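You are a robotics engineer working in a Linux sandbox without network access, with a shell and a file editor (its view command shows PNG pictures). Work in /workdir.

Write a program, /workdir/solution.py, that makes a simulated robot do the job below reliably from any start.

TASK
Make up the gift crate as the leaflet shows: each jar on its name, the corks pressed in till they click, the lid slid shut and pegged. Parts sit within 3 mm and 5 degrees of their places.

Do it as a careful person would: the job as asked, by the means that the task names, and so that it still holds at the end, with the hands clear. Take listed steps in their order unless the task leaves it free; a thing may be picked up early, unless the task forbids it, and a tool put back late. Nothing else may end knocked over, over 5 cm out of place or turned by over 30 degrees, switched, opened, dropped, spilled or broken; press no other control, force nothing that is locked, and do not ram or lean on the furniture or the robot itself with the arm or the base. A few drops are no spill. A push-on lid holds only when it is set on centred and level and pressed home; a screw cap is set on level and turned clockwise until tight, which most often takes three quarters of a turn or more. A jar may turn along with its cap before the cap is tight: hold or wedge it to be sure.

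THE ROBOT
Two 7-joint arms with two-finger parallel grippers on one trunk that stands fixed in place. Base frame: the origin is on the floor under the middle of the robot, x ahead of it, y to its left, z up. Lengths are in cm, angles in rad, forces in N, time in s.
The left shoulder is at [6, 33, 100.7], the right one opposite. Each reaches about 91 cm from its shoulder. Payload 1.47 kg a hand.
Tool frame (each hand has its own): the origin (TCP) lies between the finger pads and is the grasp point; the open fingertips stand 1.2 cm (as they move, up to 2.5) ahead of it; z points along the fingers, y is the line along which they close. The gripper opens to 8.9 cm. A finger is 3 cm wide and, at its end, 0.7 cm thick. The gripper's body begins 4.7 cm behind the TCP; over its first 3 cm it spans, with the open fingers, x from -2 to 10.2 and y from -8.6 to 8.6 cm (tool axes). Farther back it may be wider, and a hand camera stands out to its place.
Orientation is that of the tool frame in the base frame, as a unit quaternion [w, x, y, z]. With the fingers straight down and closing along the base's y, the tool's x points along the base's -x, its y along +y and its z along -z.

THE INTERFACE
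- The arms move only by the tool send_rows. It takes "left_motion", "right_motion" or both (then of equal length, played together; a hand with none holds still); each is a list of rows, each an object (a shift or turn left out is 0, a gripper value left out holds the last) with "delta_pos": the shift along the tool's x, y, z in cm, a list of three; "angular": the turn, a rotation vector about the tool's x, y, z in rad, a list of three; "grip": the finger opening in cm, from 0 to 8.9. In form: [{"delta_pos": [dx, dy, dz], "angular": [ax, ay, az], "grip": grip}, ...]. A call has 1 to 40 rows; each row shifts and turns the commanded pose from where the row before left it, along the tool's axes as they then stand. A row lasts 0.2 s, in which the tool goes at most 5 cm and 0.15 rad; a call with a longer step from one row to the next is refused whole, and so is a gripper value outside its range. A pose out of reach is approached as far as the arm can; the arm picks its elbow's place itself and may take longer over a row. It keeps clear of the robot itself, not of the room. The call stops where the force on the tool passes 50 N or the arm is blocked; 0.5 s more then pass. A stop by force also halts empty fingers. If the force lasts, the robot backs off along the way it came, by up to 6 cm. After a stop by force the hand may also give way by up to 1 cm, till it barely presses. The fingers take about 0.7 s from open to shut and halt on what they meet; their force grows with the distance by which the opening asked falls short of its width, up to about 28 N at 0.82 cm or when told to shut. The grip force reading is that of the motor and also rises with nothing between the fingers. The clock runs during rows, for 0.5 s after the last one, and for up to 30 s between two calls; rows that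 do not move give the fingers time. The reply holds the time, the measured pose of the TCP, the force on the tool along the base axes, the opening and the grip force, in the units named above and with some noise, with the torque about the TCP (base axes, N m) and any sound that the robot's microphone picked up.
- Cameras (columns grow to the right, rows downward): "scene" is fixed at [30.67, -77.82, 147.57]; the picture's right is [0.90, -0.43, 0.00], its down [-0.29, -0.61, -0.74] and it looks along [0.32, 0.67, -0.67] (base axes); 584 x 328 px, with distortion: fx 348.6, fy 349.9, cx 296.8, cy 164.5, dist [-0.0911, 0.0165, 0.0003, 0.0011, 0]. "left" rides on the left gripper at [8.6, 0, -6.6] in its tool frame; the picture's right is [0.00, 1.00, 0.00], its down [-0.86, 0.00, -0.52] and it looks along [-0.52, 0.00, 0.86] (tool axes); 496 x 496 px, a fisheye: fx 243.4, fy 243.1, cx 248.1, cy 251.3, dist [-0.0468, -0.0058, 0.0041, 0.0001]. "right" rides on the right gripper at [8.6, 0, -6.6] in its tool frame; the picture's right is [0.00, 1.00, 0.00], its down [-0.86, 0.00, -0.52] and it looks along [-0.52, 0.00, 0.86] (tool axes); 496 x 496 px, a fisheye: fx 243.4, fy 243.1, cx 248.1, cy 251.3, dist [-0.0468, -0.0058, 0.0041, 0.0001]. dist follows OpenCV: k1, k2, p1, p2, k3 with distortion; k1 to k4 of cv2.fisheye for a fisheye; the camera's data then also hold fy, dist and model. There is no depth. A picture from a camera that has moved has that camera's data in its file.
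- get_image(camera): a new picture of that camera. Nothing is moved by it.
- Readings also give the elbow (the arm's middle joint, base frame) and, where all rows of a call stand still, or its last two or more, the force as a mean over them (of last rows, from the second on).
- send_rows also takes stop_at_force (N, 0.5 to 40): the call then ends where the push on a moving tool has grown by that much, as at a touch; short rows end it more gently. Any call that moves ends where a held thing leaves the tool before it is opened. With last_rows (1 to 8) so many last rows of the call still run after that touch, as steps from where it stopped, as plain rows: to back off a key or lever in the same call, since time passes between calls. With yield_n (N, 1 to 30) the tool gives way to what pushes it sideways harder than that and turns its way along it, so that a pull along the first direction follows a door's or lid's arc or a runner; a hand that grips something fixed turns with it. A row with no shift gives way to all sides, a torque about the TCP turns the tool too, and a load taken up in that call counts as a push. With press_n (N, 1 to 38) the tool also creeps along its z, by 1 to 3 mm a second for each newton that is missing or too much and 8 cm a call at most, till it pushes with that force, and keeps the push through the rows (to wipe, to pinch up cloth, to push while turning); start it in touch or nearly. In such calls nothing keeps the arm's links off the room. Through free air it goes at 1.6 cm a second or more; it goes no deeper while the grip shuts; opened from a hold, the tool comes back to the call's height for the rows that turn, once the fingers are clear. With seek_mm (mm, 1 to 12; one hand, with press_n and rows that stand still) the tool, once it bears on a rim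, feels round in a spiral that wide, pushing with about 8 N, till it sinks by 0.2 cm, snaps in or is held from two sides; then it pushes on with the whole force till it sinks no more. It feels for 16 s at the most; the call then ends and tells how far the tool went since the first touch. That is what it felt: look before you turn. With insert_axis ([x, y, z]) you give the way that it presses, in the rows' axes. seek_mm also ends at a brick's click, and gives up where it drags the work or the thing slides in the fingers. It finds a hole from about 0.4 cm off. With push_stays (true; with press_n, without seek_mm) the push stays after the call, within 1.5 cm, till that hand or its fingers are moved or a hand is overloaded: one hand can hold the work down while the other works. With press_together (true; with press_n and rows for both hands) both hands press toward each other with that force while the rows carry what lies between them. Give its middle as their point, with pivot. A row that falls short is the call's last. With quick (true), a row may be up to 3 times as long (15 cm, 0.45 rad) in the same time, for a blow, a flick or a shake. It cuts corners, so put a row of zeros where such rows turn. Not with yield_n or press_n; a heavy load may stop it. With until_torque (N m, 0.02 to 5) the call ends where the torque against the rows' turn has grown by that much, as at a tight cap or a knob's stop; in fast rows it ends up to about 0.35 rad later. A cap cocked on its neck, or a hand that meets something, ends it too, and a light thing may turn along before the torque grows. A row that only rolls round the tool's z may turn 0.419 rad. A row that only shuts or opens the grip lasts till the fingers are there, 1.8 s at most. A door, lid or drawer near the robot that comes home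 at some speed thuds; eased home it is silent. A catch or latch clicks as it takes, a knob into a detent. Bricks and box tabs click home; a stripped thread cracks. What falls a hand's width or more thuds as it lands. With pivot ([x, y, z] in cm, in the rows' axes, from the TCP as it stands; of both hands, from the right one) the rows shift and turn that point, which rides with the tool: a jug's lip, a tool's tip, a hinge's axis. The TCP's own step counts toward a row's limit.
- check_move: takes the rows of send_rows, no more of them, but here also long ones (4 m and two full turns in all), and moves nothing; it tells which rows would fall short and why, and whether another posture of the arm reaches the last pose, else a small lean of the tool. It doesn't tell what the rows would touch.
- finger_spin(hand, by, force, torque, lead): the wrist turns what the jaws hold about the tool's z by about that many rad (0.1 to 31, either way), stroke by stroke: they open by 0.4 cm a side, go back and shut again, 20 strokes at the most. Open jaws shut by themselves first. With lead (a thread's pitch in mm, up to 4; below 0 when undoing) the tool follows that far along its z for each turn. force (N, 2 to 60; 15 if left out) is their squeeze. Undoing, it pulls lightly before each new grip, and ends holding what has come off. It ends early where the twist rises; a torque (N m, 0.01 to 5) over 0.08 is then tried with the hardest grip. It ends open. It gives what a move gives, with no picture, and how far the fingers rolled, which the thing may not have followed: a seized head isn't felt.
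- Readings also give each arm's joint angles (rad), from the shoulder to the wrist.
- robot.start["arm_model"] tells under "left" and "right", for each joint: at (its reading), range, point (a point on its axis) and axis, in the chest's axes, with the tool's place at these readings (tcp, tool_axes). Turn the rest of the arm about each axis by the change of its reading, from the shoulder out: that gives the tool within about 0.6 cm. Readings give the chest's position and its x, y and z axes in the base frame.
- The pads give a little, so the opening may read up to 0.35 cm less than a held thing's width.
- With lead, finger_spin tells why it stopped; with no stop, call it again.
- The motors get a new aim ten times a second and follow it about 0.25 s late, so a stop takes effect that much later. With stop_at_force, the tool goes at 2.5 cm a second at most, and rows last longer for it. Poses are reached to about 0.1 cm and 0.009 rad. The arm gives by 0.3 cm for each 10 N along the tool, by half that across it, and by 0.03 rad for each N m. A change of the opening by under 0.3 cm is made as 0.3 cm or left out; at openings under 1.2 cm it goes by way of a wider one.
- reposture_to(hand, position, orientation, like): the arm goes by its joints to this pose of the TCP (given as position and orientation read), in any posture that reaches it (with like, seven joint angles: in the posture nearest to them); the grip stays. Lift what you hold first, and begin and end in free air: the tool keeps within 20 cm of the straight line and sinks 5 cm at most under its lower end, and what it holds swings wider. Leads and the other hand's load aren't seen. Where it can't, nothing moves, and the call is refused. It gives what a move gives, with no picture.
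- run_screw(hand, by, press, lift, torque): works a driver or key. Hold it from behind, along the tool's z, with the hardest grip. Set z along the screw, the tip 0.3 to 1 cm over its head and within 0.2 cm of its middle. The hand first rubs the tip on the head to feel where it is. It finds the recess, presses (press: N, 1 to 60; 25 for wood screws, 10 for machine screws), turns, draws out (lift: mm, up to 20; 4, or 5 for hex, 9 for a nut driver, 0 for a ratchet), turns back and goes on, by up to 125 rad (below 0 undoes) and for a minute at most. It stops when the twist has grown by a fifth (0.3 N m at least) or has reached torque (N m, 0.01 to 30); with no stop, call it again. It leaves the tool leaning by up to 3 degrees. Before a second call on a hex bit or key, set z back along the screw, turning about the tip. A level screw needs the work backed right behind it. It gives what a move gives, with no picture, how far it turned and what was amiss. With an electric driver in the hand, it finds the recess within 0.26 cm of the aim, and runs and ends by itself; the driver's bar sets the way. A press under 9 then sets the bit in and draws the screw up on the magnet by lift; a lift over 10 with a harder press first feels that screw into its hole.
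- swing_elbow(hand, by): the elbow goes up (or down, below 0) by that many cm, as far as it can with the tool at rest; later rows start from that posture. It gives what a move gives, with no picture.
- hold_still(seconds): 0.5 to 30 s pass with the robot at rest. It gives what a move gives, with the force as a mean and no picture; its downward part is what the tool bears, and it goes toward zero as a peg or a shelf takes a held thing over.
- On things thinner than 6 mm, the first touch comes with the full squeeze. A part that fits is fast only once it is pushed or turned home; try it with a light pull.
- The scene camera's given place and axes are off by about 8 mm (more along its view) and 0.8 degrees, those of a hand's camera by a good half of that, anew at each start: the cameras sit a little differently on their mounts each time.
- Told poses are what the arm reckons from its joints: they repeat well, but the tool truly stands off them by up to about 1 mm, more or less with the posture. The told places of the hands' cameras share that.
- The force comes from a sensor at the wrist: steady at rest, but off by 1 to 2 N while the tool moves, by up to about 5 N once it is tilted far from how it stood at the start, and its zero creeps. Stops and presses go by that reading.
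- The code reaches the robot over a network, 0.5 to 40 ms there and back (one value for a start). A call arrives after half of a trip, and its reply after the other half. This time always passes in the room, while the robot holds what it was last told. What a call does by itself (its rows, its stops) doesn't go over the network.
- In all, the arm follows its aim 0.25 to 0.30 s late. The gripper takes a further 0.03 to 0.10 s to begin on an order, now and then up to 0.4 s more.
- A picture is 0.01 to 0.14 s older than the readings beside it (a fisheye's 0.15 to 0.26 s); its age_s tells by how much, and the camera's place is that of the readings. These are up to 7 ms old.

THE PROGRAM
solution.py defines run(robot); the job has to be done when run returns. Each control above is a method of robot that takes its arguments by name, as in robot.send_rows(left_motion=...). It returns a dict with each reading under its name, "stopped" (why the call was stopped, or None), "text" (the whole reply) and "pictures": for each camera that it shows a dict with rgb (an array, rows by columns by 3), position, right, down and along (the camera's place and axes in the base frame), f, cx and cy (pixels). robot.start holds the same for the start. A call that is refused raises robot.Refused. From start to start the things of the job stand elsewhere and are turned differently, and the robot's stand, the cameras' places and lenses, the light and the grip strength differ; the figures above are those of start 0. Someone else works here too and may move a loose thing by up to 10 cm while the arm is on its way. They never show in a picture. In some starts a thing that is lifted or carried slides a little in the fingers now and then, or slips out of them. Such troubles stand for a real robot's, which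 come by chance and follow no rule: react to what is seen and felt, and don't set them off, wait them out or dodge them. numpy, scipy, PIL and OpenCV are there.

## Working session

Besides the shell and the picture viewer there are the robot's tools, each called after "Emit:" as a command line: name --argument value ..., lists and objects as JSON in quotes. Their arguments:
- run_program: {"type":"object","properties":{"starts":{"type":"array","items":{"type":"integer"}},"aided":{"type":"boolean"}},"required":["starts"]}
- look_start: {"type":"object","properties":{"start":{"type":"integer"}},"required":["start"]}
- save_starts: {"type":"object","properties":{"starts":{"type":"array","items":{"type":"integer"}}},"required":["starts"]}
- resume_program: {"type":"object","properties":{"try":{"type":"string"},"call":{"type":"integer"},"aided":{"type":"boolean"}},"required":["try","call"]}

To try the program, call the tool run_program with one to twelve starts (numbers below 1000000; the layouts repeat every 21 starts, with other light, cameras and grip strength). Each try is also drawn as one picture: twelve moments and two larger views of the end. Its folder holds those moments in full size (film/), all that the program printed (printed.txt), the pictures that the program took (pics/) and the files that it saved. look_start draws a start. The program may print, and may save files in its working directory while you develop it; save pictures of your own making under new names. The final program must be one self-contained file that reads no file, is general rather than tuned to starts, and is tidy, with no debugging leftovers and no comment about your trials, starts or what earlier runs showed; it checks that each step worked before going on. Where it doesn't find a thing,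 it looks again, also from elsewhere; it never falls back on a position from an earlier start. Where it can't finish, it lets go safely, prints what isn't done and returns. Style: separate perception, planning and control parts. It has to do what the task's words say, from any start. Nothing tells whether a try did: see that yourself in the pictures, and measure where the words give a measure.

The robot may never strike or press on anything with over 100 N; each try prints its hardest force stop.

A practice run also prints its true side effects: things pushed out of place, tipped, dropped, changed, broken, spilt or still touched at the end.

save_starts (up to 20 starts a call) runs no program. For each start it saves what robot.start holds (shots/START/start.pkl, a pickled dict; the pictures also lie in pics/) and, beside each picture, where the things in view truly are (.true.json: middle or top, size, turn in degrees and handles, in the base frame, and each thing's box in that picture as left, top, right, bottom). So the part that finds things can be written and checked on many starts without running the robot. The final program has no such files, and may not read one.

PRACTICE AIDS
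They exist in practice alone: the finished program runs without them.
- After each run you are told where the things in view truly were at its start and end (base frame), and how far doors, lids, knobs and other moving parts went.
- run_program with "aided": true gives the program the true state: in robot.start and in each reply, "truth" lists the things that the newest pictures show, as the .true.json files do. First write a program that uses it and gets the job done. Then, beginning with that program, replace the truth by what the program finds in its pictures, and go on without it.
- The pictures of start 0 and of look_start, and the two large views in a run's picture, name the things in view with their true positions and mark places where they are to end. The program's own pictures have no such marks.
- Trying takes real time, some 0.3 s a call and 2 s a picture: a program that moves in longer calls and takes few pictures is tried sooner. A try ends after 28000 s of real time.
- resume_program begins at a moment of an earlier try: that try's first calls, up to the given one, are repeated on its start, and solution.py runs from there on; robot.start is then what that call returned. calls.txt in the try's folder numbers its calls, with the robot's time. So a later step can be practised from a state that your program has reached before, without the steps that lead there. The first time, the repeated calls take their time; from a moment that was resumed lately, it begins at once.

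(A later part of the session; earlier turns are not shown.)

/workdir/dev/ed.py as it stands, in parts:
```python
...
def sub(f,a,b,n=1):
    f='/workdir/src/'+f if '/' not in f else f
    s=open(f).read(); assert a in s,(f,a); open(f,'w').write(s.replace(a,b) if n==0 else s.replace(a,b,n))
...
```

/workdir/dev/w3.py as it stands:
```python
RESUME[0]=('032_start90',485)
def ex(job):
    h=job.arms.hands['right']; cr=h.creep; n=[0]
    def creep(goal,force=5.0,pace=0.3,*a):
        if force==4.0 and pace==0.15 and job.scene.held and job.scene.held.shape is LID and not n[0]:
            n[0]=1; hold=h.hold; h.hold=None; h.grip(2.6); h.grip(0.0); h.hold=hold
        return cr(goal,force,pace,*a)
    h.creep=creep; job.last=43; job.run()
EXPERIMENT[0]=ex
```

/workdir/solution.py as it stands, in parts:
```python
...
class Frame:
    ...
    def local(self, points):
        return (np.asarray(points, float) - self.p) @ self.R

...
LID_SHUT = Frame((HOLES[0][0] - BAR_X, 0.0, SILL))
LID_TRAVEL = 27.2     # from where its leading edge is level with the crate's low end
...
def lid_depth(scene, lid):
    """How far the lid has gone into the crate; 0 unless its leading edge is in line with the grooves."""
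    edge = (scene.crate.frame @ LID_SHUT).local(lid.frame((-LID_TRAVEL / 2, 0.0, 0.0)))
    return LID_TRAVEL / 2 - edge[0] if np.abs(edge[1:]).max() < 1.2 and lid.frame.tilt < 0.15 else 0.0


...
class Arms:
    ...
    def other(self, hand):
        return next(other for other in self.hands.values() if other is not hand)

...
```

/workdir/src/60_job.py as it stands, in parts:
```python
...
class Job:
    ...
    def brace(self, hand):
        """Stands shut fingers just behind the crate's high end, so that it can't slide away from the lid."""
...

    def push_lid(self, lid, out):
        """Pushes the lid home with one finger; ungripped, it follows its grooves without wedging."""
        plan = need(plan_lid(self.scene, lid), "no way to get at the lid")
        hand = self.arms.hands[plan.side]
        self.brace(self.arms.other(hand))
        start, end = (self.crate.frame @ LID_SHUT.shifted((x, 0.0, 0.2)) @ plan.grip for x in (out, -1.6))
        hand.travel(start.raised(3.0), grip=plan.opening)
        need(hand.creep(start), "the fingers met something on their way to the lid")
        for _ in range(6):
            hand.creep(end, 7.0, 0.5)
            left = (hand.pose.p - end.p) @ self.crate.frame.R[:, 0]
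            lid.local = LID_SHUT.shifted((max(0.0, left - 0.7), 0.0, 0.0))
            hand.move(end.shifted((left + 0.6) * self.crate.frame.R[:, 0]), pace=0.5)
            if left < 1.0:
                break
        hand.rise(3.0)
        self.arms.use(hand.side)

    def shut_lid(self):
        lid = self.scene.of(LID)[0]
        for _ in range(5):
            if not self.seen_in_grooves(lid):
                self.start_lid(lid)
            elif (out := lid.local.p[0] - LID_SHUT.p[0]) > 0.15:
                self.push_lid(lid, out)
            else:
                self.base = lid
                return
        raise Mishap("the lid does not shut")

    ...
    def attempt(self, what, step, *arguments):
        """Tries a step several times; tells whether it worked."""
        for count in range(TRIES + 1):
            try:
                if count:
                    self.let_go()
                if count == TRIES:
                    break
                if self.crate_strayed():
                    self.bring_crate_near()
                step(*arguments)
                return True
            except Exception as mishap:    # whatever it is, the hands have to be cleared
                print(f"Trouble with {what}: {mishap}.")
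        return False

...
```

```bash
cd /workdir; for d in runs/02[4-9]_* runs/03[0-5]_*; do if grep -q "Not done\|FAILED" $d/printed.txt 2>/dev/null; then echo "== $d"; grep -v "^cpu\|VERDICT" $d/printed.txt | tail -8 | sed 's/Trouble with //' | uniq -c | cut -c1-110 | tail -5; fi; done; cat dev/force.py
```

```text
== runs/024_start51
      1 FAILED Mishap('the left arm was stopped') need call 249
== runs/027_start79
      1 gave up short divider 1
      1 Not done: short divider 1, short divider 2, short divider 3, bringing the crate within reach, the pest
== runs/027_start80
      1 gave up the saffron jar's cork
      5 gave up the last check of the jars
      1 gave up the lid
      1 Not done: the lid, peg 1, peg 2.
== runs/031_start85
      1 the juniper jar: the juniper jar or a neighbour has moved.
      1 FAILED AttributeError("'NoneType' object has no attribute 'middle'") fit_standing call 359
== runs/031_start87
      1 FAILED AttributeError("'NoneType' object has no attribute 'middle'") fit_standing call 323
== runs/031_start88
      1 the lid: the crate has moved.
      5 the lid: the lid is not in its grooves.
      1 Not done: the lid, peg 1, peg 2.
== runs/031_start89
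      1 FAILED AttributeError("'NoneType' object has no attribute 'middle'") fit_standing call 354
== runs/031_start90
      1 FAILED AttributeError("'NoneType' object has no attribute 'middle'") fit_standing call 345
== runs/031_start91
      1 calibrating the right camera: the crate moved between the views.
      6 the saffron jar's cork: the cork does not enter the saffron jar.
      1 Not done: the saffron jar's cork, the last check of the jars, the lid, peg 1, peg 2.
== runs/031_start92
      1 FAILED AttributeError("'NoneType' object has no attribute 'middle'") fit_standing call 369
== runs/031_start93
      1 the saffron jar's cork: the cork does not enter the saffron jar.
      6 the last check of the jars: the saffron jar is not seen in its cell.
      1 Not done: the last check of the jars, the lid, peg 1, peg 2.
== runs/031_start94
      1 FAILED AttributeError("'NoneType' object has no attribute 'middle'") fit_standing call 362
== runs/031_start95
      1 FAILED AttributeError("'NoneType' object has no attribute 'middle'") fit_standing call 342
== runs/032_start88
      3 short divider 1: the short divider did not go down its guides.
      1 short divider 1: the short divider had to be got into the open.
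      2 short divider 1: the short divider did not go down its guides.
      1 Not done: short divider 1, short divider 2, short divider 3, bringing the crate within reach, the pest
== runs/035_start99
      1 nudged before the saffron jar [ 5.8 -2.6] 8
      6 the saffron jar's cork: the cork or a neighbour has moved.
      1 Not done: the saffron jar's cork, the last check of the jars, the lid, peg 1, peg 2.
# practice: lets things fall 0.5-6 s after they are lifted; a part that can't be recovered is skipped
import os
RNG=np.random.default_rng(int(os.getcwd().split('start')[-1])+1000*int(os.path.basename(os.getcwd())[:3]))
ODDS={'fit_divider':0.35,'pack_jar':0.6,'set_cork':0.6,'start_lid':0.5,'set_peg':0.6}
ARMED=[False]; DUE=[None]; SPAN=[0.5,6.0]
_close=Hand.close_on
def close_on(h,plan):
    r=_close(h,plan)
    if r and ARMED[0]: ARMED[0]=False; DUE[0]=LAST[0]['time_s']+max(RNG.uniform(*SPAN),RNG.uniform(*SPAN))
    return r
Hand.close_on=close_on
_send=Hand.send
def send(h,rows,goal=None,**o):
    if not h.hold and not h.scene.held and not ARMED[0] and 'close_on' not in where(): DUE[0]=None
    if h.hold and DUE[0] is not None and not o:
        k=max(0,int((DUE[0]-LAST[0]['time_s'])/0.2)-1)
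        if k<len(rows):
            DUE[0]=None; rows=[dict(r) for r in rows[:k+3]]; rows[k]['grip']=h.opening+0.7; name=h.scene.held.name
            try: _send(h,rows+[{}],None); _send(h,[{'grip':0.0},{},{},{}],None)
            finally: log('DROP',name,'call',NCALL[0],h.pose.p)
            raise Mishap('the forced drop left it in the fingers')
    return _send(h,rows,goal,**o)
Hand.send=send
_attempt=DevJob.attempt
def attempt(s,what,step,*a):
    if step==s.let_go: return _attempt(s,what,step,*a)
    ARMED[0]=RNG.random()<ODDS.get(step.__name__,0); DUE[0]=None
    try: ok=_attempt(s,what,step,*a)
    except (IndexError,ValueError) as e:
        log('ERROR',traceback.format_exc()); ok=False
    if not ok:
        log('GAVEUP',what,step.__name__); _print('gave up',what)
        if step.__name__ not in ('pack_jar','centre_jar','set_cork','press_cork','set_peg'): return False
        s.scene.things=[t for t in s.scene.things if not t.lost]
    return True
DevJob.attempt=attempt
def print(*a,**k):
    if 'file' in k: return _print(*a,**k)
    log('PRINT',*a)
    if 'Trouble' not in str(a[0]): _print(*a)
```

```bash
cd /workdir && python3 - <<'E'
exec(open('dev/ed.py').read())
sub('60_job.py','''            elif (out := lid.local.p[0] - LID_SHUT.p[0]) > 0.15:
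                self.push_lid(lid, out)
''','''            elif lid_depth(self.scene, lid) < LID_TRAVEL - 0.15:
                self.push_lid(lid)
''')
sub('60_job.py','def push_lid(self, lid, out):','def push_lid(self, lid):')
sub('60_job.py','''        hand = self.arms.hands[plan.side]
        self.brace(self.arms.other(hand))
        start, end''','''        hand, out = self.arms.hands[plan.side], LID_TRAVEL - lid_depth(self.scene, lid)
        self.brace(self.arms.other(hand))
        start, end''')
E
dev/b.sh; python3 dev/lint.py; awk 'length>120' solution.py | wc -l
```

```text
unused []
undefined set()
trace {'eye'}
0
```

Emit:
run_program --starts '[41,62,105,106,107,108,109,110,111,112,113,114]'

```text
start 41: the program ran to its end; ended at 1253 s after 601 calls; force stops 0; side effects: none; picture: runs/047_start41/film.png
truly, at the start (base frame, cm): gift crate middle [71.8, -6.4, 77.7], turned -92.0 degrees; long divider middle [56.8, -2.1, 76.2], turned -87.0 degrees; short divider middle [58.5, -26.6, 76.2], turned -6.0 degrees; short divider middle [58.1, -31.0, 76.2], turned -6.0 degrees; short divider middle [57.6, -35.4, 76.2], turned -6.0 degrees; pesto jar middle [85.3, 29.7, 76.6], turned -72.0 degrees; olive jar middle [78.3, 33.7, 76.6], turned -98.0 degrees; pepper jar middle [84.0, 13.7, 76.6], turned -110.0 degrees; honey jar middle [75.7, 15.3, 76.6], turned -89.0 degrees; salt jar middle [66.2, 38.5, 76.1], turned -114.0 degrees; chilli jar middle [78.5, 26.2, 76.1], turned -107.0 degrees; juniper jar middle [66.1, 24.9, 76.1], turned -108.0 degrees; saffron jar middle [68.4, 13.8, 76.1], turned -98.0 degrees; sliding lid middle [75.3, -36.7, 75.0], turned -88.0 degrees; lid peg middle [53.9, -44.0, 76.6], turned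 -107.0 degrees; lid peg middle [57.7, -45.2, 76.6], turned -107.0 degrees
truly, at the end (base frame, cm): gift crate middle [71.3, -4.6, 77.7], turned -84.0 degrees; sliding lid middle [71.3, -5.0, 81.4], turned -84.0 degrees; lid peg middle [68.7, -18.2, 81.5], turned -94.0 degrees; lid peg middle [76.6, -17.3, 81.5], turned -93.0 degrees; peg block middle [55.8, -44.6, 75.3], turned -17.0 degrees; divider rack middle [58.1, -31.0, 74.8], turned -6.0 degrees
Trouble with calibrating the right camera: the crate moved between the views.
The crate is made up.

start 62: the program ran to its end; ended at 1469 s after 685 calls; force stops 0; side effects: none; picture: runs/047_start62/film.png
truly, at the start (base frame, cm): gift crate middle [71.8, -6.4, 77.7], turned -92.0 degrees; long divider middle [56.8, -2.1, 76.2], turned -87.0 degrees; short divider middle [58.5, -26.6, 76.2], turned -6.0 degrees; short divider middle [58.1, -31.0, 76.2], turned -6.0 degrees; short divider middle [57.6, -35.4, 76.2], turned -6.0 degrees; pesto jar middle [85.3, 29.7, 76.6], turned -72.0 degrees; olive jar middle [78.3, 33.7, 76.6], turned -98.0 degrees; pepper jar middle [84.0, 13.7, 76.6], turned -110.0 degrees; honey jar middle [75.7, 15.3, 76.6], turned -89.0 degrees; salt jar middle [66.2, 38.5, 76.1], turned -114.0 degrees; chilli jar middle [78.5, 26.2, 76.1], turned -107.0 degrees; juniper jar middle [66.1, 24.9, 76.1], turned -108.0 degrees; saffron jar middle [68.4, 13.8, 76.1], turned -98.0 degrees; sliding lid middle [75.3, -36.7, 75.0], turned -88.0 degrees; lid peg middle [53.9, -44.0, 76.6], turned -107.0 degrees; lid peg middle [57.7, -45.2, 76.6], turned -107.0 degrees
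truly, at the end (base frame, cm): gift crate middle [68.9, -6.5, 77.7], turned -93.0 degrees; sliding lid middle [68.9, -6.9, 81.4], turned -93.0 degrees; lid peg middle [64.1, -19.4, 81.5], turned -93.0 degrees; lid peg middle [72.1, -19.9, 81.4], turned -95.0 degrees; peg block middle [55.8, -44.6, 75.3], turned -17.0 degrees; divider rack middle [58.1, -31.0, 74.8], turned -6.0 degrees
Trouble with the pepper jar: the pepper jar or a neighbour has moved.
The crate is made up.

start 105: the program ran to its end; ended at 1317 s after 626 calls; force stops 0; side effects: none; picture: runs/047_start105/film.png
truly, at the start (base frame, cm): gift crate middle [72.2, -6.0, 77.7], turned -101.0 degrees; long divider middle [53.6, -8.5, 76.2], turned -85.0 degrees; short divider middle [58.5, -25.5, 76.2], turned -6.0 degrees; short divider middle [58.1, -29.8, 76.2], turned -6.0 degrees; short divider middle [57.7, -34.2, 76.2], turned -6.0 degrees; pesto jar middle [78.1, 38.9, 76.6], turned -59.0 degrees; olive jar middle [84.9, 29.3, 76.6], turned -82.0 degrees; pepper jar middle [78.2, 22.2, 76.6], turned -71.0 degrees; honey jar middle [78.7, 13.4, 76.6], turned -77.0 degrees; salt jar middle [71.1, 37.9, 76.1], turned -102.0 degrees; chilli jar middle [68.9, 28.4, 76.1], turned -93.0 degrees; juniper jar middle [69.3, 21.7, 76.1], turned -102.0 degrees; saffron jar middle [66.6, 13.8, 76.1], turned -99.0 degrees; sliding lid middle [76.0, -37.8, 75.0], turned -83.0 degrees; lid peg middle [54.4, -46.2, 76.6], turned -98.0 degrees; lid peg middle [58.3, -46.7, 76.6], turned -98.0 degrees
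truly, at the end (base frame, cm): gift crate middle [69.1, -5.7, 77.7], turned -98.0 degrees; sliding lid middle [69.0, -6.1, 81.4], turned -98.0 degrees; lid peg middle [63.3, -18.2, 81.5], turned -84.0 degrees; lid peg middle [71.2, -19.4, 81.5], turned -84.0 degrees; peg block middle [56.3, -46.4, 75.3], turned -8.0 degrees; divider rack middle [58.1, -29.9, 74.8], turned -6.0 degrees; divider rest middle [53.6, -8.5, 74.8], turned -85.0 degrees
Trouble with the olive jar: the olive jar or a neighbour has moved.
The crate is made up.

start 106: the program ran to its end; ended at 1243 s after 595 calls; force stops 0; side effects: none; picture: runs/047_start106/film.png
truly, at the start (base frame, cm): gift crate middle [71.7, -4.4, 77.7], turned -91.0 degrees; long divider middle [54.5, -3.1, 76.2], turned -85.0 degrees; short divider middle [56.9, -29.3, 76.2], turned 2.0 degrees; short divider middle [57.0, -33.7, 76.2], turned 2.0 degrees; short divider middle [57.2, -38.0, 76.2], turned 2.0 degrees; pesto jar middle [82.6, 34.6, 76.6], turned -65.0 degrees; olive jar middle [85.7, 21.7, 76.6], turned -64.0 degrees; pepper jar middle [78.5, 24.0, 76.6], turned -97.0 degrees; honey jar middle [74.9, 15.7, 76.6], turned -105.0 degrees; salt jar middle [74.0, 33.4, 76.1], turned -101.0 degrees; chilli jar middle [66.7, 28.6, 76.1], turned -97.0 degrees; juniper jar middle [65.9, 21.0, 76.1], turned -94.0 degrees; saffron jar middle [67.3, 14.6, 76.1], turned -106.0 degrees; sliding lid middle [72.8, -37.5, 75.0], turned -92.0 degrees; lid peg middle [55.5, -49.2, 76.6], turned -89.0 degrees; lid peg middle [59.5, -49.2, 76.6], turned -89.0 degrees
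truly, at the end (base frame, cm): gift crate middle [69.8, -4.3, 77.7], turned -91.0 degrees; sliding lid middle [69.8, -4.7, 81.4], turned -91.0 degrees; lid peg middle [73.5, -17.6, 81.4], turned -75.0 degrees; lid peg middle [65.5, -17.4, 81.4], turned -75.0 degrees; peg block middle [57.5, -49.2, 75.3], turned 1.0 degrees; divider rack middle [57.0, -33.6, 74.8], turned 2.0 degrees; divider rest middle [54.5, -3.1, 74.8], turned -85.0 degrees
The crate is made up.

start 107: the program ran to its end; ended at 2424 s after 808 calls; force stops 0; side effects: taster chilli broken; picture: runs/047_start107/film.png
truly, at the start (base frame, cm): gift crate middle [72.5, -3.6, 77.7], turned -93.0 degrees; long divider middle [58.7, -8.4, 76.2], turned -97.0 degrees; short divider middle [56.8, -27.2, 76.2], turned -1.0 degrees; short divider middle [56.8, -31.6, 76.2], turned -1.0 degrees; short divider middle [56.7, -36.0, 76.2], turned -1.0 degrees; pesto jar middle [75.0, 36.5, 76.6], turned -95.0 degrees; olive jar middle [76.2, 29.1, 76.6], turned -81.0 degrees; pepper jar middle [82.5, 23.6, 76.6], turned -93.0 degrees; honey jar middle [74.3, 20.1, 76.6], turned -79.0 degrees; salt jar middle [67.6, 38.8, 76.1], turned -78.0 degrees; chilli jar middle [67.4, 29.4, 76.1], turned -78.0 degrees; juniper jar middle [66.8, 22.9, 76.1], turned -86.0 degrees; saffron jar middle [65.8, 15.5, 76.1], turned -106.0 degrees; sliding lid middle [75.1, -39.4, 75.0], turned -87.0 degrees; lid peg middle [55.5, -47.3, 76.6], turned -106.0 degrees; lid peg middle [59.3, -48.4, 76.6], turned -106.0 degrees
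truly, at the end (base frame, cm): gift crate middle [72.7, -2.5, 77.7], turned -88.0 degrees; long divider middle [72.7, -2.1, 76.4], turned -88.0 degrees; short divider middle [72.9, -8.5, 76.4], turned 2.0 degrees; short divider middle [72.7, -2.1, 76.4], turned 2.0 degrees; short divider middle [72.5, 4.3, 76.4], turned 2.0 degrees; pesto jar middle [75.7, 7.5, 77.2], turned -94.0 degrees; olive jar middle [75.7, 1.2, 77.2], turned -94.0 degrees; pepper jar middle [76.0, -5.2, 77.2], turned -109.0 degrees; honey jar middle [76.1, -11.6, 77.2], turned -107.0 degrees; salt jar middle [69.2, 7.4, 76.7], turned -114.0 degrees; juniper jar middle [66.9, 22.7, 76.1], turned -84.0 degrees; saffron jar middle [65.8, 15.5, 76.1], turned -106.0 degrees; sliding lid middle [75.1, -39.4, 75.0], turned -87.0 degrees; lid peg middle [55.5, -47.3, 76.6], turned -106.0 degrees; lid peg middle [59.3, -48.4, 76.6], turned -106.0 degrees; cork middle [58.3, 34.9, 75.0], turned -96.0 degrees
Trouble with the pepper jar: the pepper jar slipped out of the fingers.
Trouble with the chilli jar: the chilli jar slipped out of the fingers.
Trouble with the chilli jar: the chilli jar is nowhere to be seen.
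Trouble with the chilli jar: the chilli jar is nowhere to be seen.
Trouble with the chilli jar: the chilli jar is nowhere to be seen.
Trouble with the chilli jar: the chilli jar is nowhere to be seen.
Trouble with the chilli jar: the chilli jar is nowhere to be seen.
Not done: the chilli jar, the juniper jar, the saffron jar, the salt jar's cork, the chilli jar's cork, the juniper jar's cork, the saffron jar's cork, the last check of the jars, the lid, peg 1, peg 2.

start 108: the program ran to its end; ended at 1316 s after 629 calls; force stops 0; side effects: none; picture: runs/047_start108/film.png
truly, at the start (base frame, cm): gift crate middle [71.7, -4.9, 77.7], turned -105.0 degrees; long divider middle [54.2, -2.1, 76.2], turned -82.0 degrees; short divider middle [57.6, -27.5, 76.2], turned 3.0 degrees; short divider middle [57.8, -31.9, 76.2], turned 3.0 degrees; short divider middle [58.1, -36.3, 76.2], turned 3.0 degrees; pesto jar middle [83.9, 26.5, 76.6], turned -113.0 degrees; olive jar middle [83.4, 19.2, 76.6], turned -78.0 degrees; pepper jar middle [76.6, 23.5, 76.6], turned -87.0 degrees; honey jar middle [76.5, 16.3, 76.6], turned -83.0 degrees; salt jar middle [76.3, 38.5, 76.1], turned -74.0 degrees; chilli jar middle [67.0, 29.0, 76.1], turned -117.0 degrees; juniper jar middle [69.4, 21.2, 76.1], turned -99.0 degrees; saffron jar middle [66.1, 14.7, 76.1], turned -90.0 degrees; sliding lid middle [77.0, -39.4, 75.0], turned -89.0 degrees; lid peg middle [54.1, -47.3, 76.6], turned -120.0 degrees; lid peg middle [57.6, -49.3, 76.6], turned -120.0 degrees
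truly, at the end (base frame, cm): gift crate middle [69.6, -4.6, 77.7], turned -97.0 degrees; sliding lid middle [69.5, -5.0, 81.4], turned -97.0 degrees; lid peg middle [71.9, -18.2, 81.4], turned -106.0 degrees; lid peg middle [64.0, -17.1, 81.5], turned -105.0 degrees; peg block middle [55.8, -48.3, 75.3], turned -30.0 degrees; divider rack middle [57.8, -31.9, 74.8], turned 3.0 degrees
The crate is made up.

start 109: the program ran to its end; ended at 1329 s after 632 calls; force stops 0; side effects: none; picture: runs/047_start109/film.png
truly, at the start (base frame, cm): gift crate middle [72.3, -4.8, 77.7], turned -91.0 degrees; long divider middle [60.5, -5.9, 76.2], turned -91.0 degrees; short divider middle [58.0, -24.3, 76.2], turned -2.0 degrees; short divider middle [57.9, -28.7, 76.2], turned -2.0 degrees; short divider middle [57.7, -33.1, 76.2], turned -2.0 degrees; pesto jar middle [77.4, 36.2, 76.6], turned -70.0 degrees; olive jar middle [77.7, 28.9, 76.6], turned -84.0 degrees; pepper jar middle [74.8, 22.3, 76.6], turned -76.0 degrees; honey jar middle [80.4, 14.8, 76.6], turned -84.0 degrees; salt jar middle [66.3, 37.9, 76.1], turned -86.0 degrees; chilli jar middle [66.2, 29.1, 76.1], turned -86.0 degrees; juniper jar middle [66.6, 21.4, 76.1], turned -93.0 degrees; saffron jar middle [73.3, 13.6, 76.1], turned -87.0 degrees; sliding lid middle [81.3, -39.0, 75.0], turned -95.0 degrees; lid peg middle [57.5, -48.9, 76.6], turned -80.0 degrees; lid peg middle [61.4, -48.2, 76.6], turned -80.0 degrees
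truly, at the end (base frame, cm): gift crate middle [72.3, -4.7, 77.7], turned -82.0 degrees; sliding lid middle [72.3, -5.1, 81.4], turned -82.0 degrees; lid peg middle [70.1, -18.3, 81.5], turned -65.0 degrees; lid peg middle [78.0, -17.2, 81.5], turned -65.0 degrees; peg block middle [59.4, -48.5, 75.3], turned 10.0 degrees; divider rack middle [57.9, -28.8, 74.8], turned -2.0 degrees; divider rest middle [60.5, -5.9, 74.8], turned -91.0 degrees
The crate is made up.

start 110: the program ran to its end; ended at 1366 s after 642 calls; force stops 0; side effects: none; picture: runs/047_start110/film.png
truly, at the start (base frame, cm): gift crate middle [75.6, -3.9, 77.7], turned -97.0 degrees; long divider middle [60.1, -8.1, 76.2], turned -87.0 degrees; short divider middle [56.9, -25.4, 76.2], turned 4.0 degrees; short divider middle [57.2, -29.8, 76.2], turned 4.0 degrees; short divider middle [57.6, -34.2, 76.2], turned 4.0 degrees; pesto jar middle [86.4, 38.4, 76.6], turned -77.0 degrees; olive jar middle [77.4, 33.0, 76.6], turned -88.0 degrees; pepper jar middle [83.4, 20.0, 76.6], turned -81.0 degrees; honey jar middle [74.2, 19.2, 76.6], turned -101.0 degrees; salt jar middle [76.8, 39.5, 76.1], turned -106.0 degrees; chilli jar middle [66.5, 33.7, 76.1], turned -95.0 degrees; juniper jar middle [67.4, 21.7, 76.1], turned -66.0 degrees; saffron jar middle [66.1, 15.2, 76.1], turned -93.0 degrees; sliding lid middle [72.9, -39.4, 75.0], turned -90.0 degrees; lid peg middle [58.3, -50.4, 76.6], turned -81.0 degrees; lid peg middle [62.2, -49.8, 76.6], turned -81.0 degrees
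truly, at the end (base frame, cm): gift crate middle [72.3, -3.4, 77.7], turned -87.0 degrees; sliding lid middle [72.3, -3.8, 81.4], turned -87.0 degrees; lid peg middle [68.8, -16.7, 81.5], turned -64.0 degrees; lid peg middle [76.8, -16.4, 81.5], turned -64.0 degrees; peg block middle [60.2, -50.1, 75.3], turned 9.0 degrees; divider rack middle [57.2, -29.7, 74.8], turned 4.0 degrees; divider rest middle [60.1, -8.1, 74.8], turned -87.0 degrees
Trouble with calibrating the left camera: the crate moved between the views.
Trouble with the long divider: the long divider or a neighbour has moved.
The crate is made up.

start 111: the program ran to its end; ended at 1315 s after 611 calls; force stops 0; side effects: none; picture: runs/047_start111/film.png
truly, at the start (base frame, cm): gift crate middle [70.8, -3.1, 77.7], turned -90.0 degrees; long divider middle [55.8, -3.3, 76.2], turned -101.0 degrees; short divider middle [58.5, -28.4, 76.2], turned 0.0 degrees; short divider middle [58.5, -32.8, 76.2], turned 0.0 degrees; short divider middle [58.4, -37.2, 76.2], turned 0.0 degrees; pesto jar middle [86.0, 28.1, 76.6], turned -114.0 degrees; olive jar middle [78.7, 32.9, 76.6], turned -116.0 degrees; pepper jar middle [85.7, 18.1, 76.6], turned -81.0 degrees; honey jar middle [74.7, 19.3, 76.6], turned -69.0 degrees; salt jar middle [67.9, 38.2, 76.1], turned -110.0 degrees; chilli jar middle [67.1, 29.2, 76.1], turned -63.0 degrees; juniper jar middle [74.5, 26.1, 76.1], turned -83.0 degrees; saffron jar middle [67.2, 19.8, 76.1], turned -85.0 degrees; sliding lid middle [73.6, -37.1, 75.0], turned -91.0 degrees; lid peg middle [56.1, -49.4, 76.6], turned -80.0 degrees; lid peg middle [60.0, -48.7, 76.6], turned -80.0 degrees
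truly, at the end (base frame, cm): gift crate middle [70.9, -3.0, 77.7], turned -90.0 degrees; sliding lid middle [70.9, -3.4, 81.4], turned -90.0 degrees; lid peg middle [74.9, -16.2, 81.4], turned -64.0 degrees; lid peg middle [66.9, -16.2, 81.4], turned -65.0 degrees; peg block middle [58.0, -49.0, 75.3], turned 10.0 degrees; divider rack middle [58.5, -32.9, 74.8], turned 0.0 degrees; divider rest middle [55.8, -3.3, 74.8], turned -101.0 degrees
Trouble with the juniper jar: the fingers did not close on the juniper jar.
The crate is made up.

start 112: the program ran to its end; ended at 1573 s after 749 calls; force stops 0; side effects: none; picture: runs/047_start112/film.png
truly, at the start (base frame, cm): gift crate middle [71.5, -3.6, 77.7], turned -85.0 degrees; long divider middle [55.9, -1.8, 76.2], turned -91.0 degrees; short divider middle [58.0, -28.8, 76.2], turned 1.0 degrees; short divider middle [58.1, -33.2, 76.2], turned 1.0 degrees; short divider middle [58.2, -37.6, 76.2], turned 1.0 degrees; pesto jar middle [75.4, 39.3, 76.6], turned -124.0 degrees; olive jar middle [78.6, 29.4, 76.6], turned -56.0 degrees; pepper jar middle [79.3, 21.2, 76.6], turned -88.0 degrees; honey jar middle [78.5, 15.2, 76.6], turned -98.0 degrees; salt jar middle [66.9, 37.7, 76.1], turned -96.0 degrees; chilli jar middle [71.0, 30.9, 76.1], turned -103.0 degrees; juniper jar middle [70.6, 21.7, 76.1], turned -77.0 degrees; saffron jar middle [70.1, 15.5, 76.1], turned -88.0 degrees; sliding lid middle [75.3, -40.4, 75.0], turned -94.0 degrees; lid peg middle [55.6, -47.0, 76.6], turned -59.0 degrees; lid peg middle [59.1, -45.0, 76.6], turned -59.0 degrees
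truly, at the end (base frame, cm): gift crate middle [71.7, -3.7, 77.7], turned -85.0 degrees; sliding lid middle [71.7, -4.1, 81.4], turned -85.0 degrees; lid peg middle [76.9, -16.5, 81.4], turned -46.0 degrees; lid peg middle [68.9, -17.2, 81.5], turned -46.0 degrees; peg block middle [57.4, -46.0, 75.3], turned 31.0 degrees; divider rack middle [58.1, -33.3, 74.8], turned 1.0 degrees
Trouble with finding the parts: a wood part is nowhere to be seen.
Trouble with finding the parts: a wood part is nowhere to be seen.
Trouble with finding the parts: a wood part is nowhere to be seen.
The crate is made up.

start 113: the program ran to its end; ended at 1466 s after 673 calls; force stops 0; side effects: none; picture: runs/047_start113/film.png
truly, at the start (base frame, cm): gift crate middle [72.2, -4.2, 77.7], turned -88.0 degrees; long divider middle [57.1, -9.1, 76.2], turned -67.0 degrees; short divider middle [58.1, -27.1, 76.2], turned -2.0 degrees; short divider middle [57.9, -31.5, 76.2], turned -2.0 degrees; short divider middle [57.7, -35.9, 76.2], turned -2.0 degrees; pesto jar middle [83.6, 35.3, 76.6], turned -98.0 degrees; olive jar middle [74.6, 33.8, 76.6], turned -97.0 degrees; pepper jar middle [77.9, 26.2, 76.6], turned -77.0 degrees; honey jar middle [74.6, 17.8, 76.6], turned -63.0 degrees; salt jar middle [67.2, 40.8, 76.1], turned -112.0 degrees; chilli jar middle [67.0, 30.6, 76.1], turned -108.0 degrees; juniper jar middle [67.4, 22.0, 76.1], turned -91.0 degrees; saffron jar middle [66.3, 14.7, 76.1], turned -109.0 degrees; sliding lid middle [74.1, -38.1, 75.0], turned -90.0 degrees; lid peg middle [57.2, -48.8, 76.6], turned -68.0 degrees; lid peg middle [60.9, -47.3, 76.6], turned -68.0 degrees
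truly, at the end (base frame, cm): gift crate middle [72.5, -3.1, 77.7], turned -85.0 degrees; sliding lid middle [72.5, -3.6, 81.4], turned -85.0 degrees; lid peg middle [77.5, -15.9, 81.5], turned -55.0 degrees; lid peg middle [69.6, -16.6, 81.5], turned -56.0 degrees; peg block middle [59.1, -48.1, 75.3], turned 21.0 degrees; divider rack middle [57.9, -31.5, 74.8], turned -3.0 degrees; divider rest middle [57.1, -9.0, 74.8], turned -67.0 degrees
Trouble with the juniper jar: the juniper jar or a neighbour has moved.
The crate is made up.

start 114: the program ran to its end; ended at 1409 s after 655 calls; force stops 0; side effects: none; picture: runs/047_start114/film.png
truly, at the start (base frame, cm): gift crate middle [70.4, -4.8, 77.7], turned -87.0 degrees; long divider middle [57.7, -2.9, 76.2], turned -88.0 degrees; short divider middle [57.7, -28.3, 76.2], turned 3.0 degrees; short divider middle [57.9, -32.7, 76.2], turned 3.0 degrees; short divider middle [58.1, -37.1, 76.2], turned 3.0 degrees; pesto jar middle [76.9, 40.9, 76.6], turned -105.0 degrees; olive jar middle [82.0, 28.9, 76.6], turned -123.0 degrees; pepper jar middle [75.1, 23.7, 76.6], turned -99.0 degrees; honey jar middle [77.8, 16.4, 76.6], turned -63.0 degrees; salt jar middle [69.6, 37.1, 76.1], turned -99.0 degrees; chilli jar middle [70.2, 30.1, 76.1], turned -88.0 degrees; juniper jar middle [65.9, 22.9, 76.1], turned -74.0 degrees; saffron jar middle [70.5, 14.3, 76.1], turned -97.0 degrees; sliding lid middle [77.0, -38.3, 75.0], turned -90.0 degrees; lid peg middle [53.4, -43.8, 76.6], turned -92.0 degrees; lid peg middle [57.4, -43.9, 76.6], turned -92.0 degrees
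truly, at the end (base frame, cm): gift crate middle [70.3, -4.6, 77.7], turned -87.0 degrees; sliding lid middle [70.4, -5.0, 81.4], turned -87.0 degrees; lid peg middle [67.0, -18.0, 81.5], turned -74.0 degrees; lid peg middle [75.0, -17.5, 81.5], turned -82.0 degrees; peg block middle [55.3, -43.9, 75.3], turned -2.0 degrees; divider rack middle [57.9, -32.7, 74.8], turned 3.0 degrees; divider rest middle [57.7, -2.9, 74.8], turned -88.0 degrees
Trouble with the honey jar: the honey jar or a neighbour has moved.
The crate is made up.
```

```bash
cd /workdir; ls; ls runs 2>/dev/null | tail -5
```

```text
__pycache__
cases
dev
pics
runs
shots
solution.py
src
src_v1
src_v2
src_v3
src_v4
start0
v
047_start112
047_start113
047_start114
047_start41
047_start62
```

```bash
cd /workdir; ls runs/047_start107 runs/047_start107/pics runs/047_start112 | head -150; cat runs/047_start107/printed.txt; echo; cat runs/047_start112/printed.txt; cat dev/show.py
```

```text
runs/047_start107:
calls.txt
film
film.png
pics
printed.txt
solution.py

runs/047_start107/pics:
000_left.json
000_left.png
000_right.json
000_right.png
000_scene.json
000_scene.png
005_right.json
005_right.png
008_right.json
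008_right.png
010_right.json
010_right.png
013_right.json
013_right.png
016_right.json
016_right.png
018_right.json
018_right.png
028_left.json
028_left.png
030_left.json
030_left.png
033_left.json
033_left.png
035_left.json
035_left.png
038_left.json
038_left.png
040_left.json
040_left.png
048_left.json
048_left.png
051_left.json
051_left.png
053_left.json
053_left.png
056_left.json
056_left.png
060_right.json
060_right.png
062_right.json
062_right.png
065_right.json
065_right.png
067_right.json
067_right.png
070_right.json
070_right.png
072_right.json
072_right.png
084_right.json
084_right.png
086_right.json
086_right.png
088_right.json
088_right.png
096_right.json
096_right.png
098_left.json
098_left.png
103_right.json
103_right.png
108_right.json
108_right.png
115_right.json
115_right.png
117_right.json
117_right.png
124_right.json
124_right.png
127_left.json
127_left.png
131_right.json
131_right.png
136_right.json
136_right.png
143_right.json
143_right.png
145_right.json
145_right.png
152_right.json
152_right.png
154_left.json
154_left.png
158_right.json
158_right.png
163_right.json
163_right.png
171_right.json
171_right.png
173_right.json
173_right.png
180_right.json
180_right.png
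182_left.json
182_left.png
187_right.json
187_right.png
191_right.json
191_right.png
198_right.json
198_right.png
201_left.json
201_left.png
203_left.json
203_left.png
210_left.json
210_left.png
220_left.json
220_left.png
229_left.json
229_left.png
237_left.json
237_left.png
239_left.json
239_left.png
242_left.json
242_left.png
248_left.json
248_left.png
257_left.json
257_left.png
259_left.json
259_left.png
261_left.json
261_left.png
269_right.json
269_right.png
272_left.json
272_left.png
274_left.json
274_left.png
276_left.json
276_left.png
278_left.json
278_left.png
281_left.json
281_left.png
283_left.json
283_left.png
289_left.json
Trouble with the pepper jar: the pepper jar slipped out of the fingers.
Trouble with the chilli jar: the chilli jar slipped out of the fingers.
Trouble with the chilli jar: the chilli jar is nowhere to be seen.
Trouble with the chilli jar: the chilli jar is nowhere to be seen.
Trouble with the chilli jar: the chilli jar is nowhere to be seen.
Trouble with the chilli jar: the chilli jar is nowhere to be seen.
Trouble with the chilli jar: the chilli jar is nowhere to be seen.
Not done: the chilli jar, the juniper jar, the saffron jar, the salt jar's cork, the chilli jar's cork, the juniper jar's cork, the saffron jar's cork, the last check of the jars, the lid, peg 1, peg 2.

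Trouble with finding the parts: a wood part is nowhere to be seen.
Trouble with finding the parts: a wood part is nowhere to be seen.
Trouble with finding the parts: a wood part is nowhere to be seen.
The crate is made up.
import sys,cv2,numpy as np,glob
# usage: show.py out scale cols rot files...
out,scale,cols,rot=sys.argv[1],float(sys.argv[2]),int(sys.argv[3]),int(sys.argv[4])
ims=[]
for f in sys.argv[5:]:
    im=cv2.imread(f)
    if rot: im=im[::-1,::-1].copy()
    im=cv2.resize(im,None,fx=scale,fy=scale,interpolation=cv2.INTER_CUBIC)
    cv2.putText(im,f.split('/')[-1][:-4],(5,18),0,0.6,(0,255,255),2); ims.append(im)
H=max(i.shape[0] for i in ims);W=max(i.shape[1] for i in ims)
ims=[cv2.copyMakeBorder(i,0,H-i.shape[0],0,W-i.shape[1],0) for i in ims]
while len(ims)%cols: ims.append(ims[0]*0)
cv2.imwrite(out,np.vstack([np.hstack(ims[j:j+cols]) for j in range(0,len(ims),cols)]))
```

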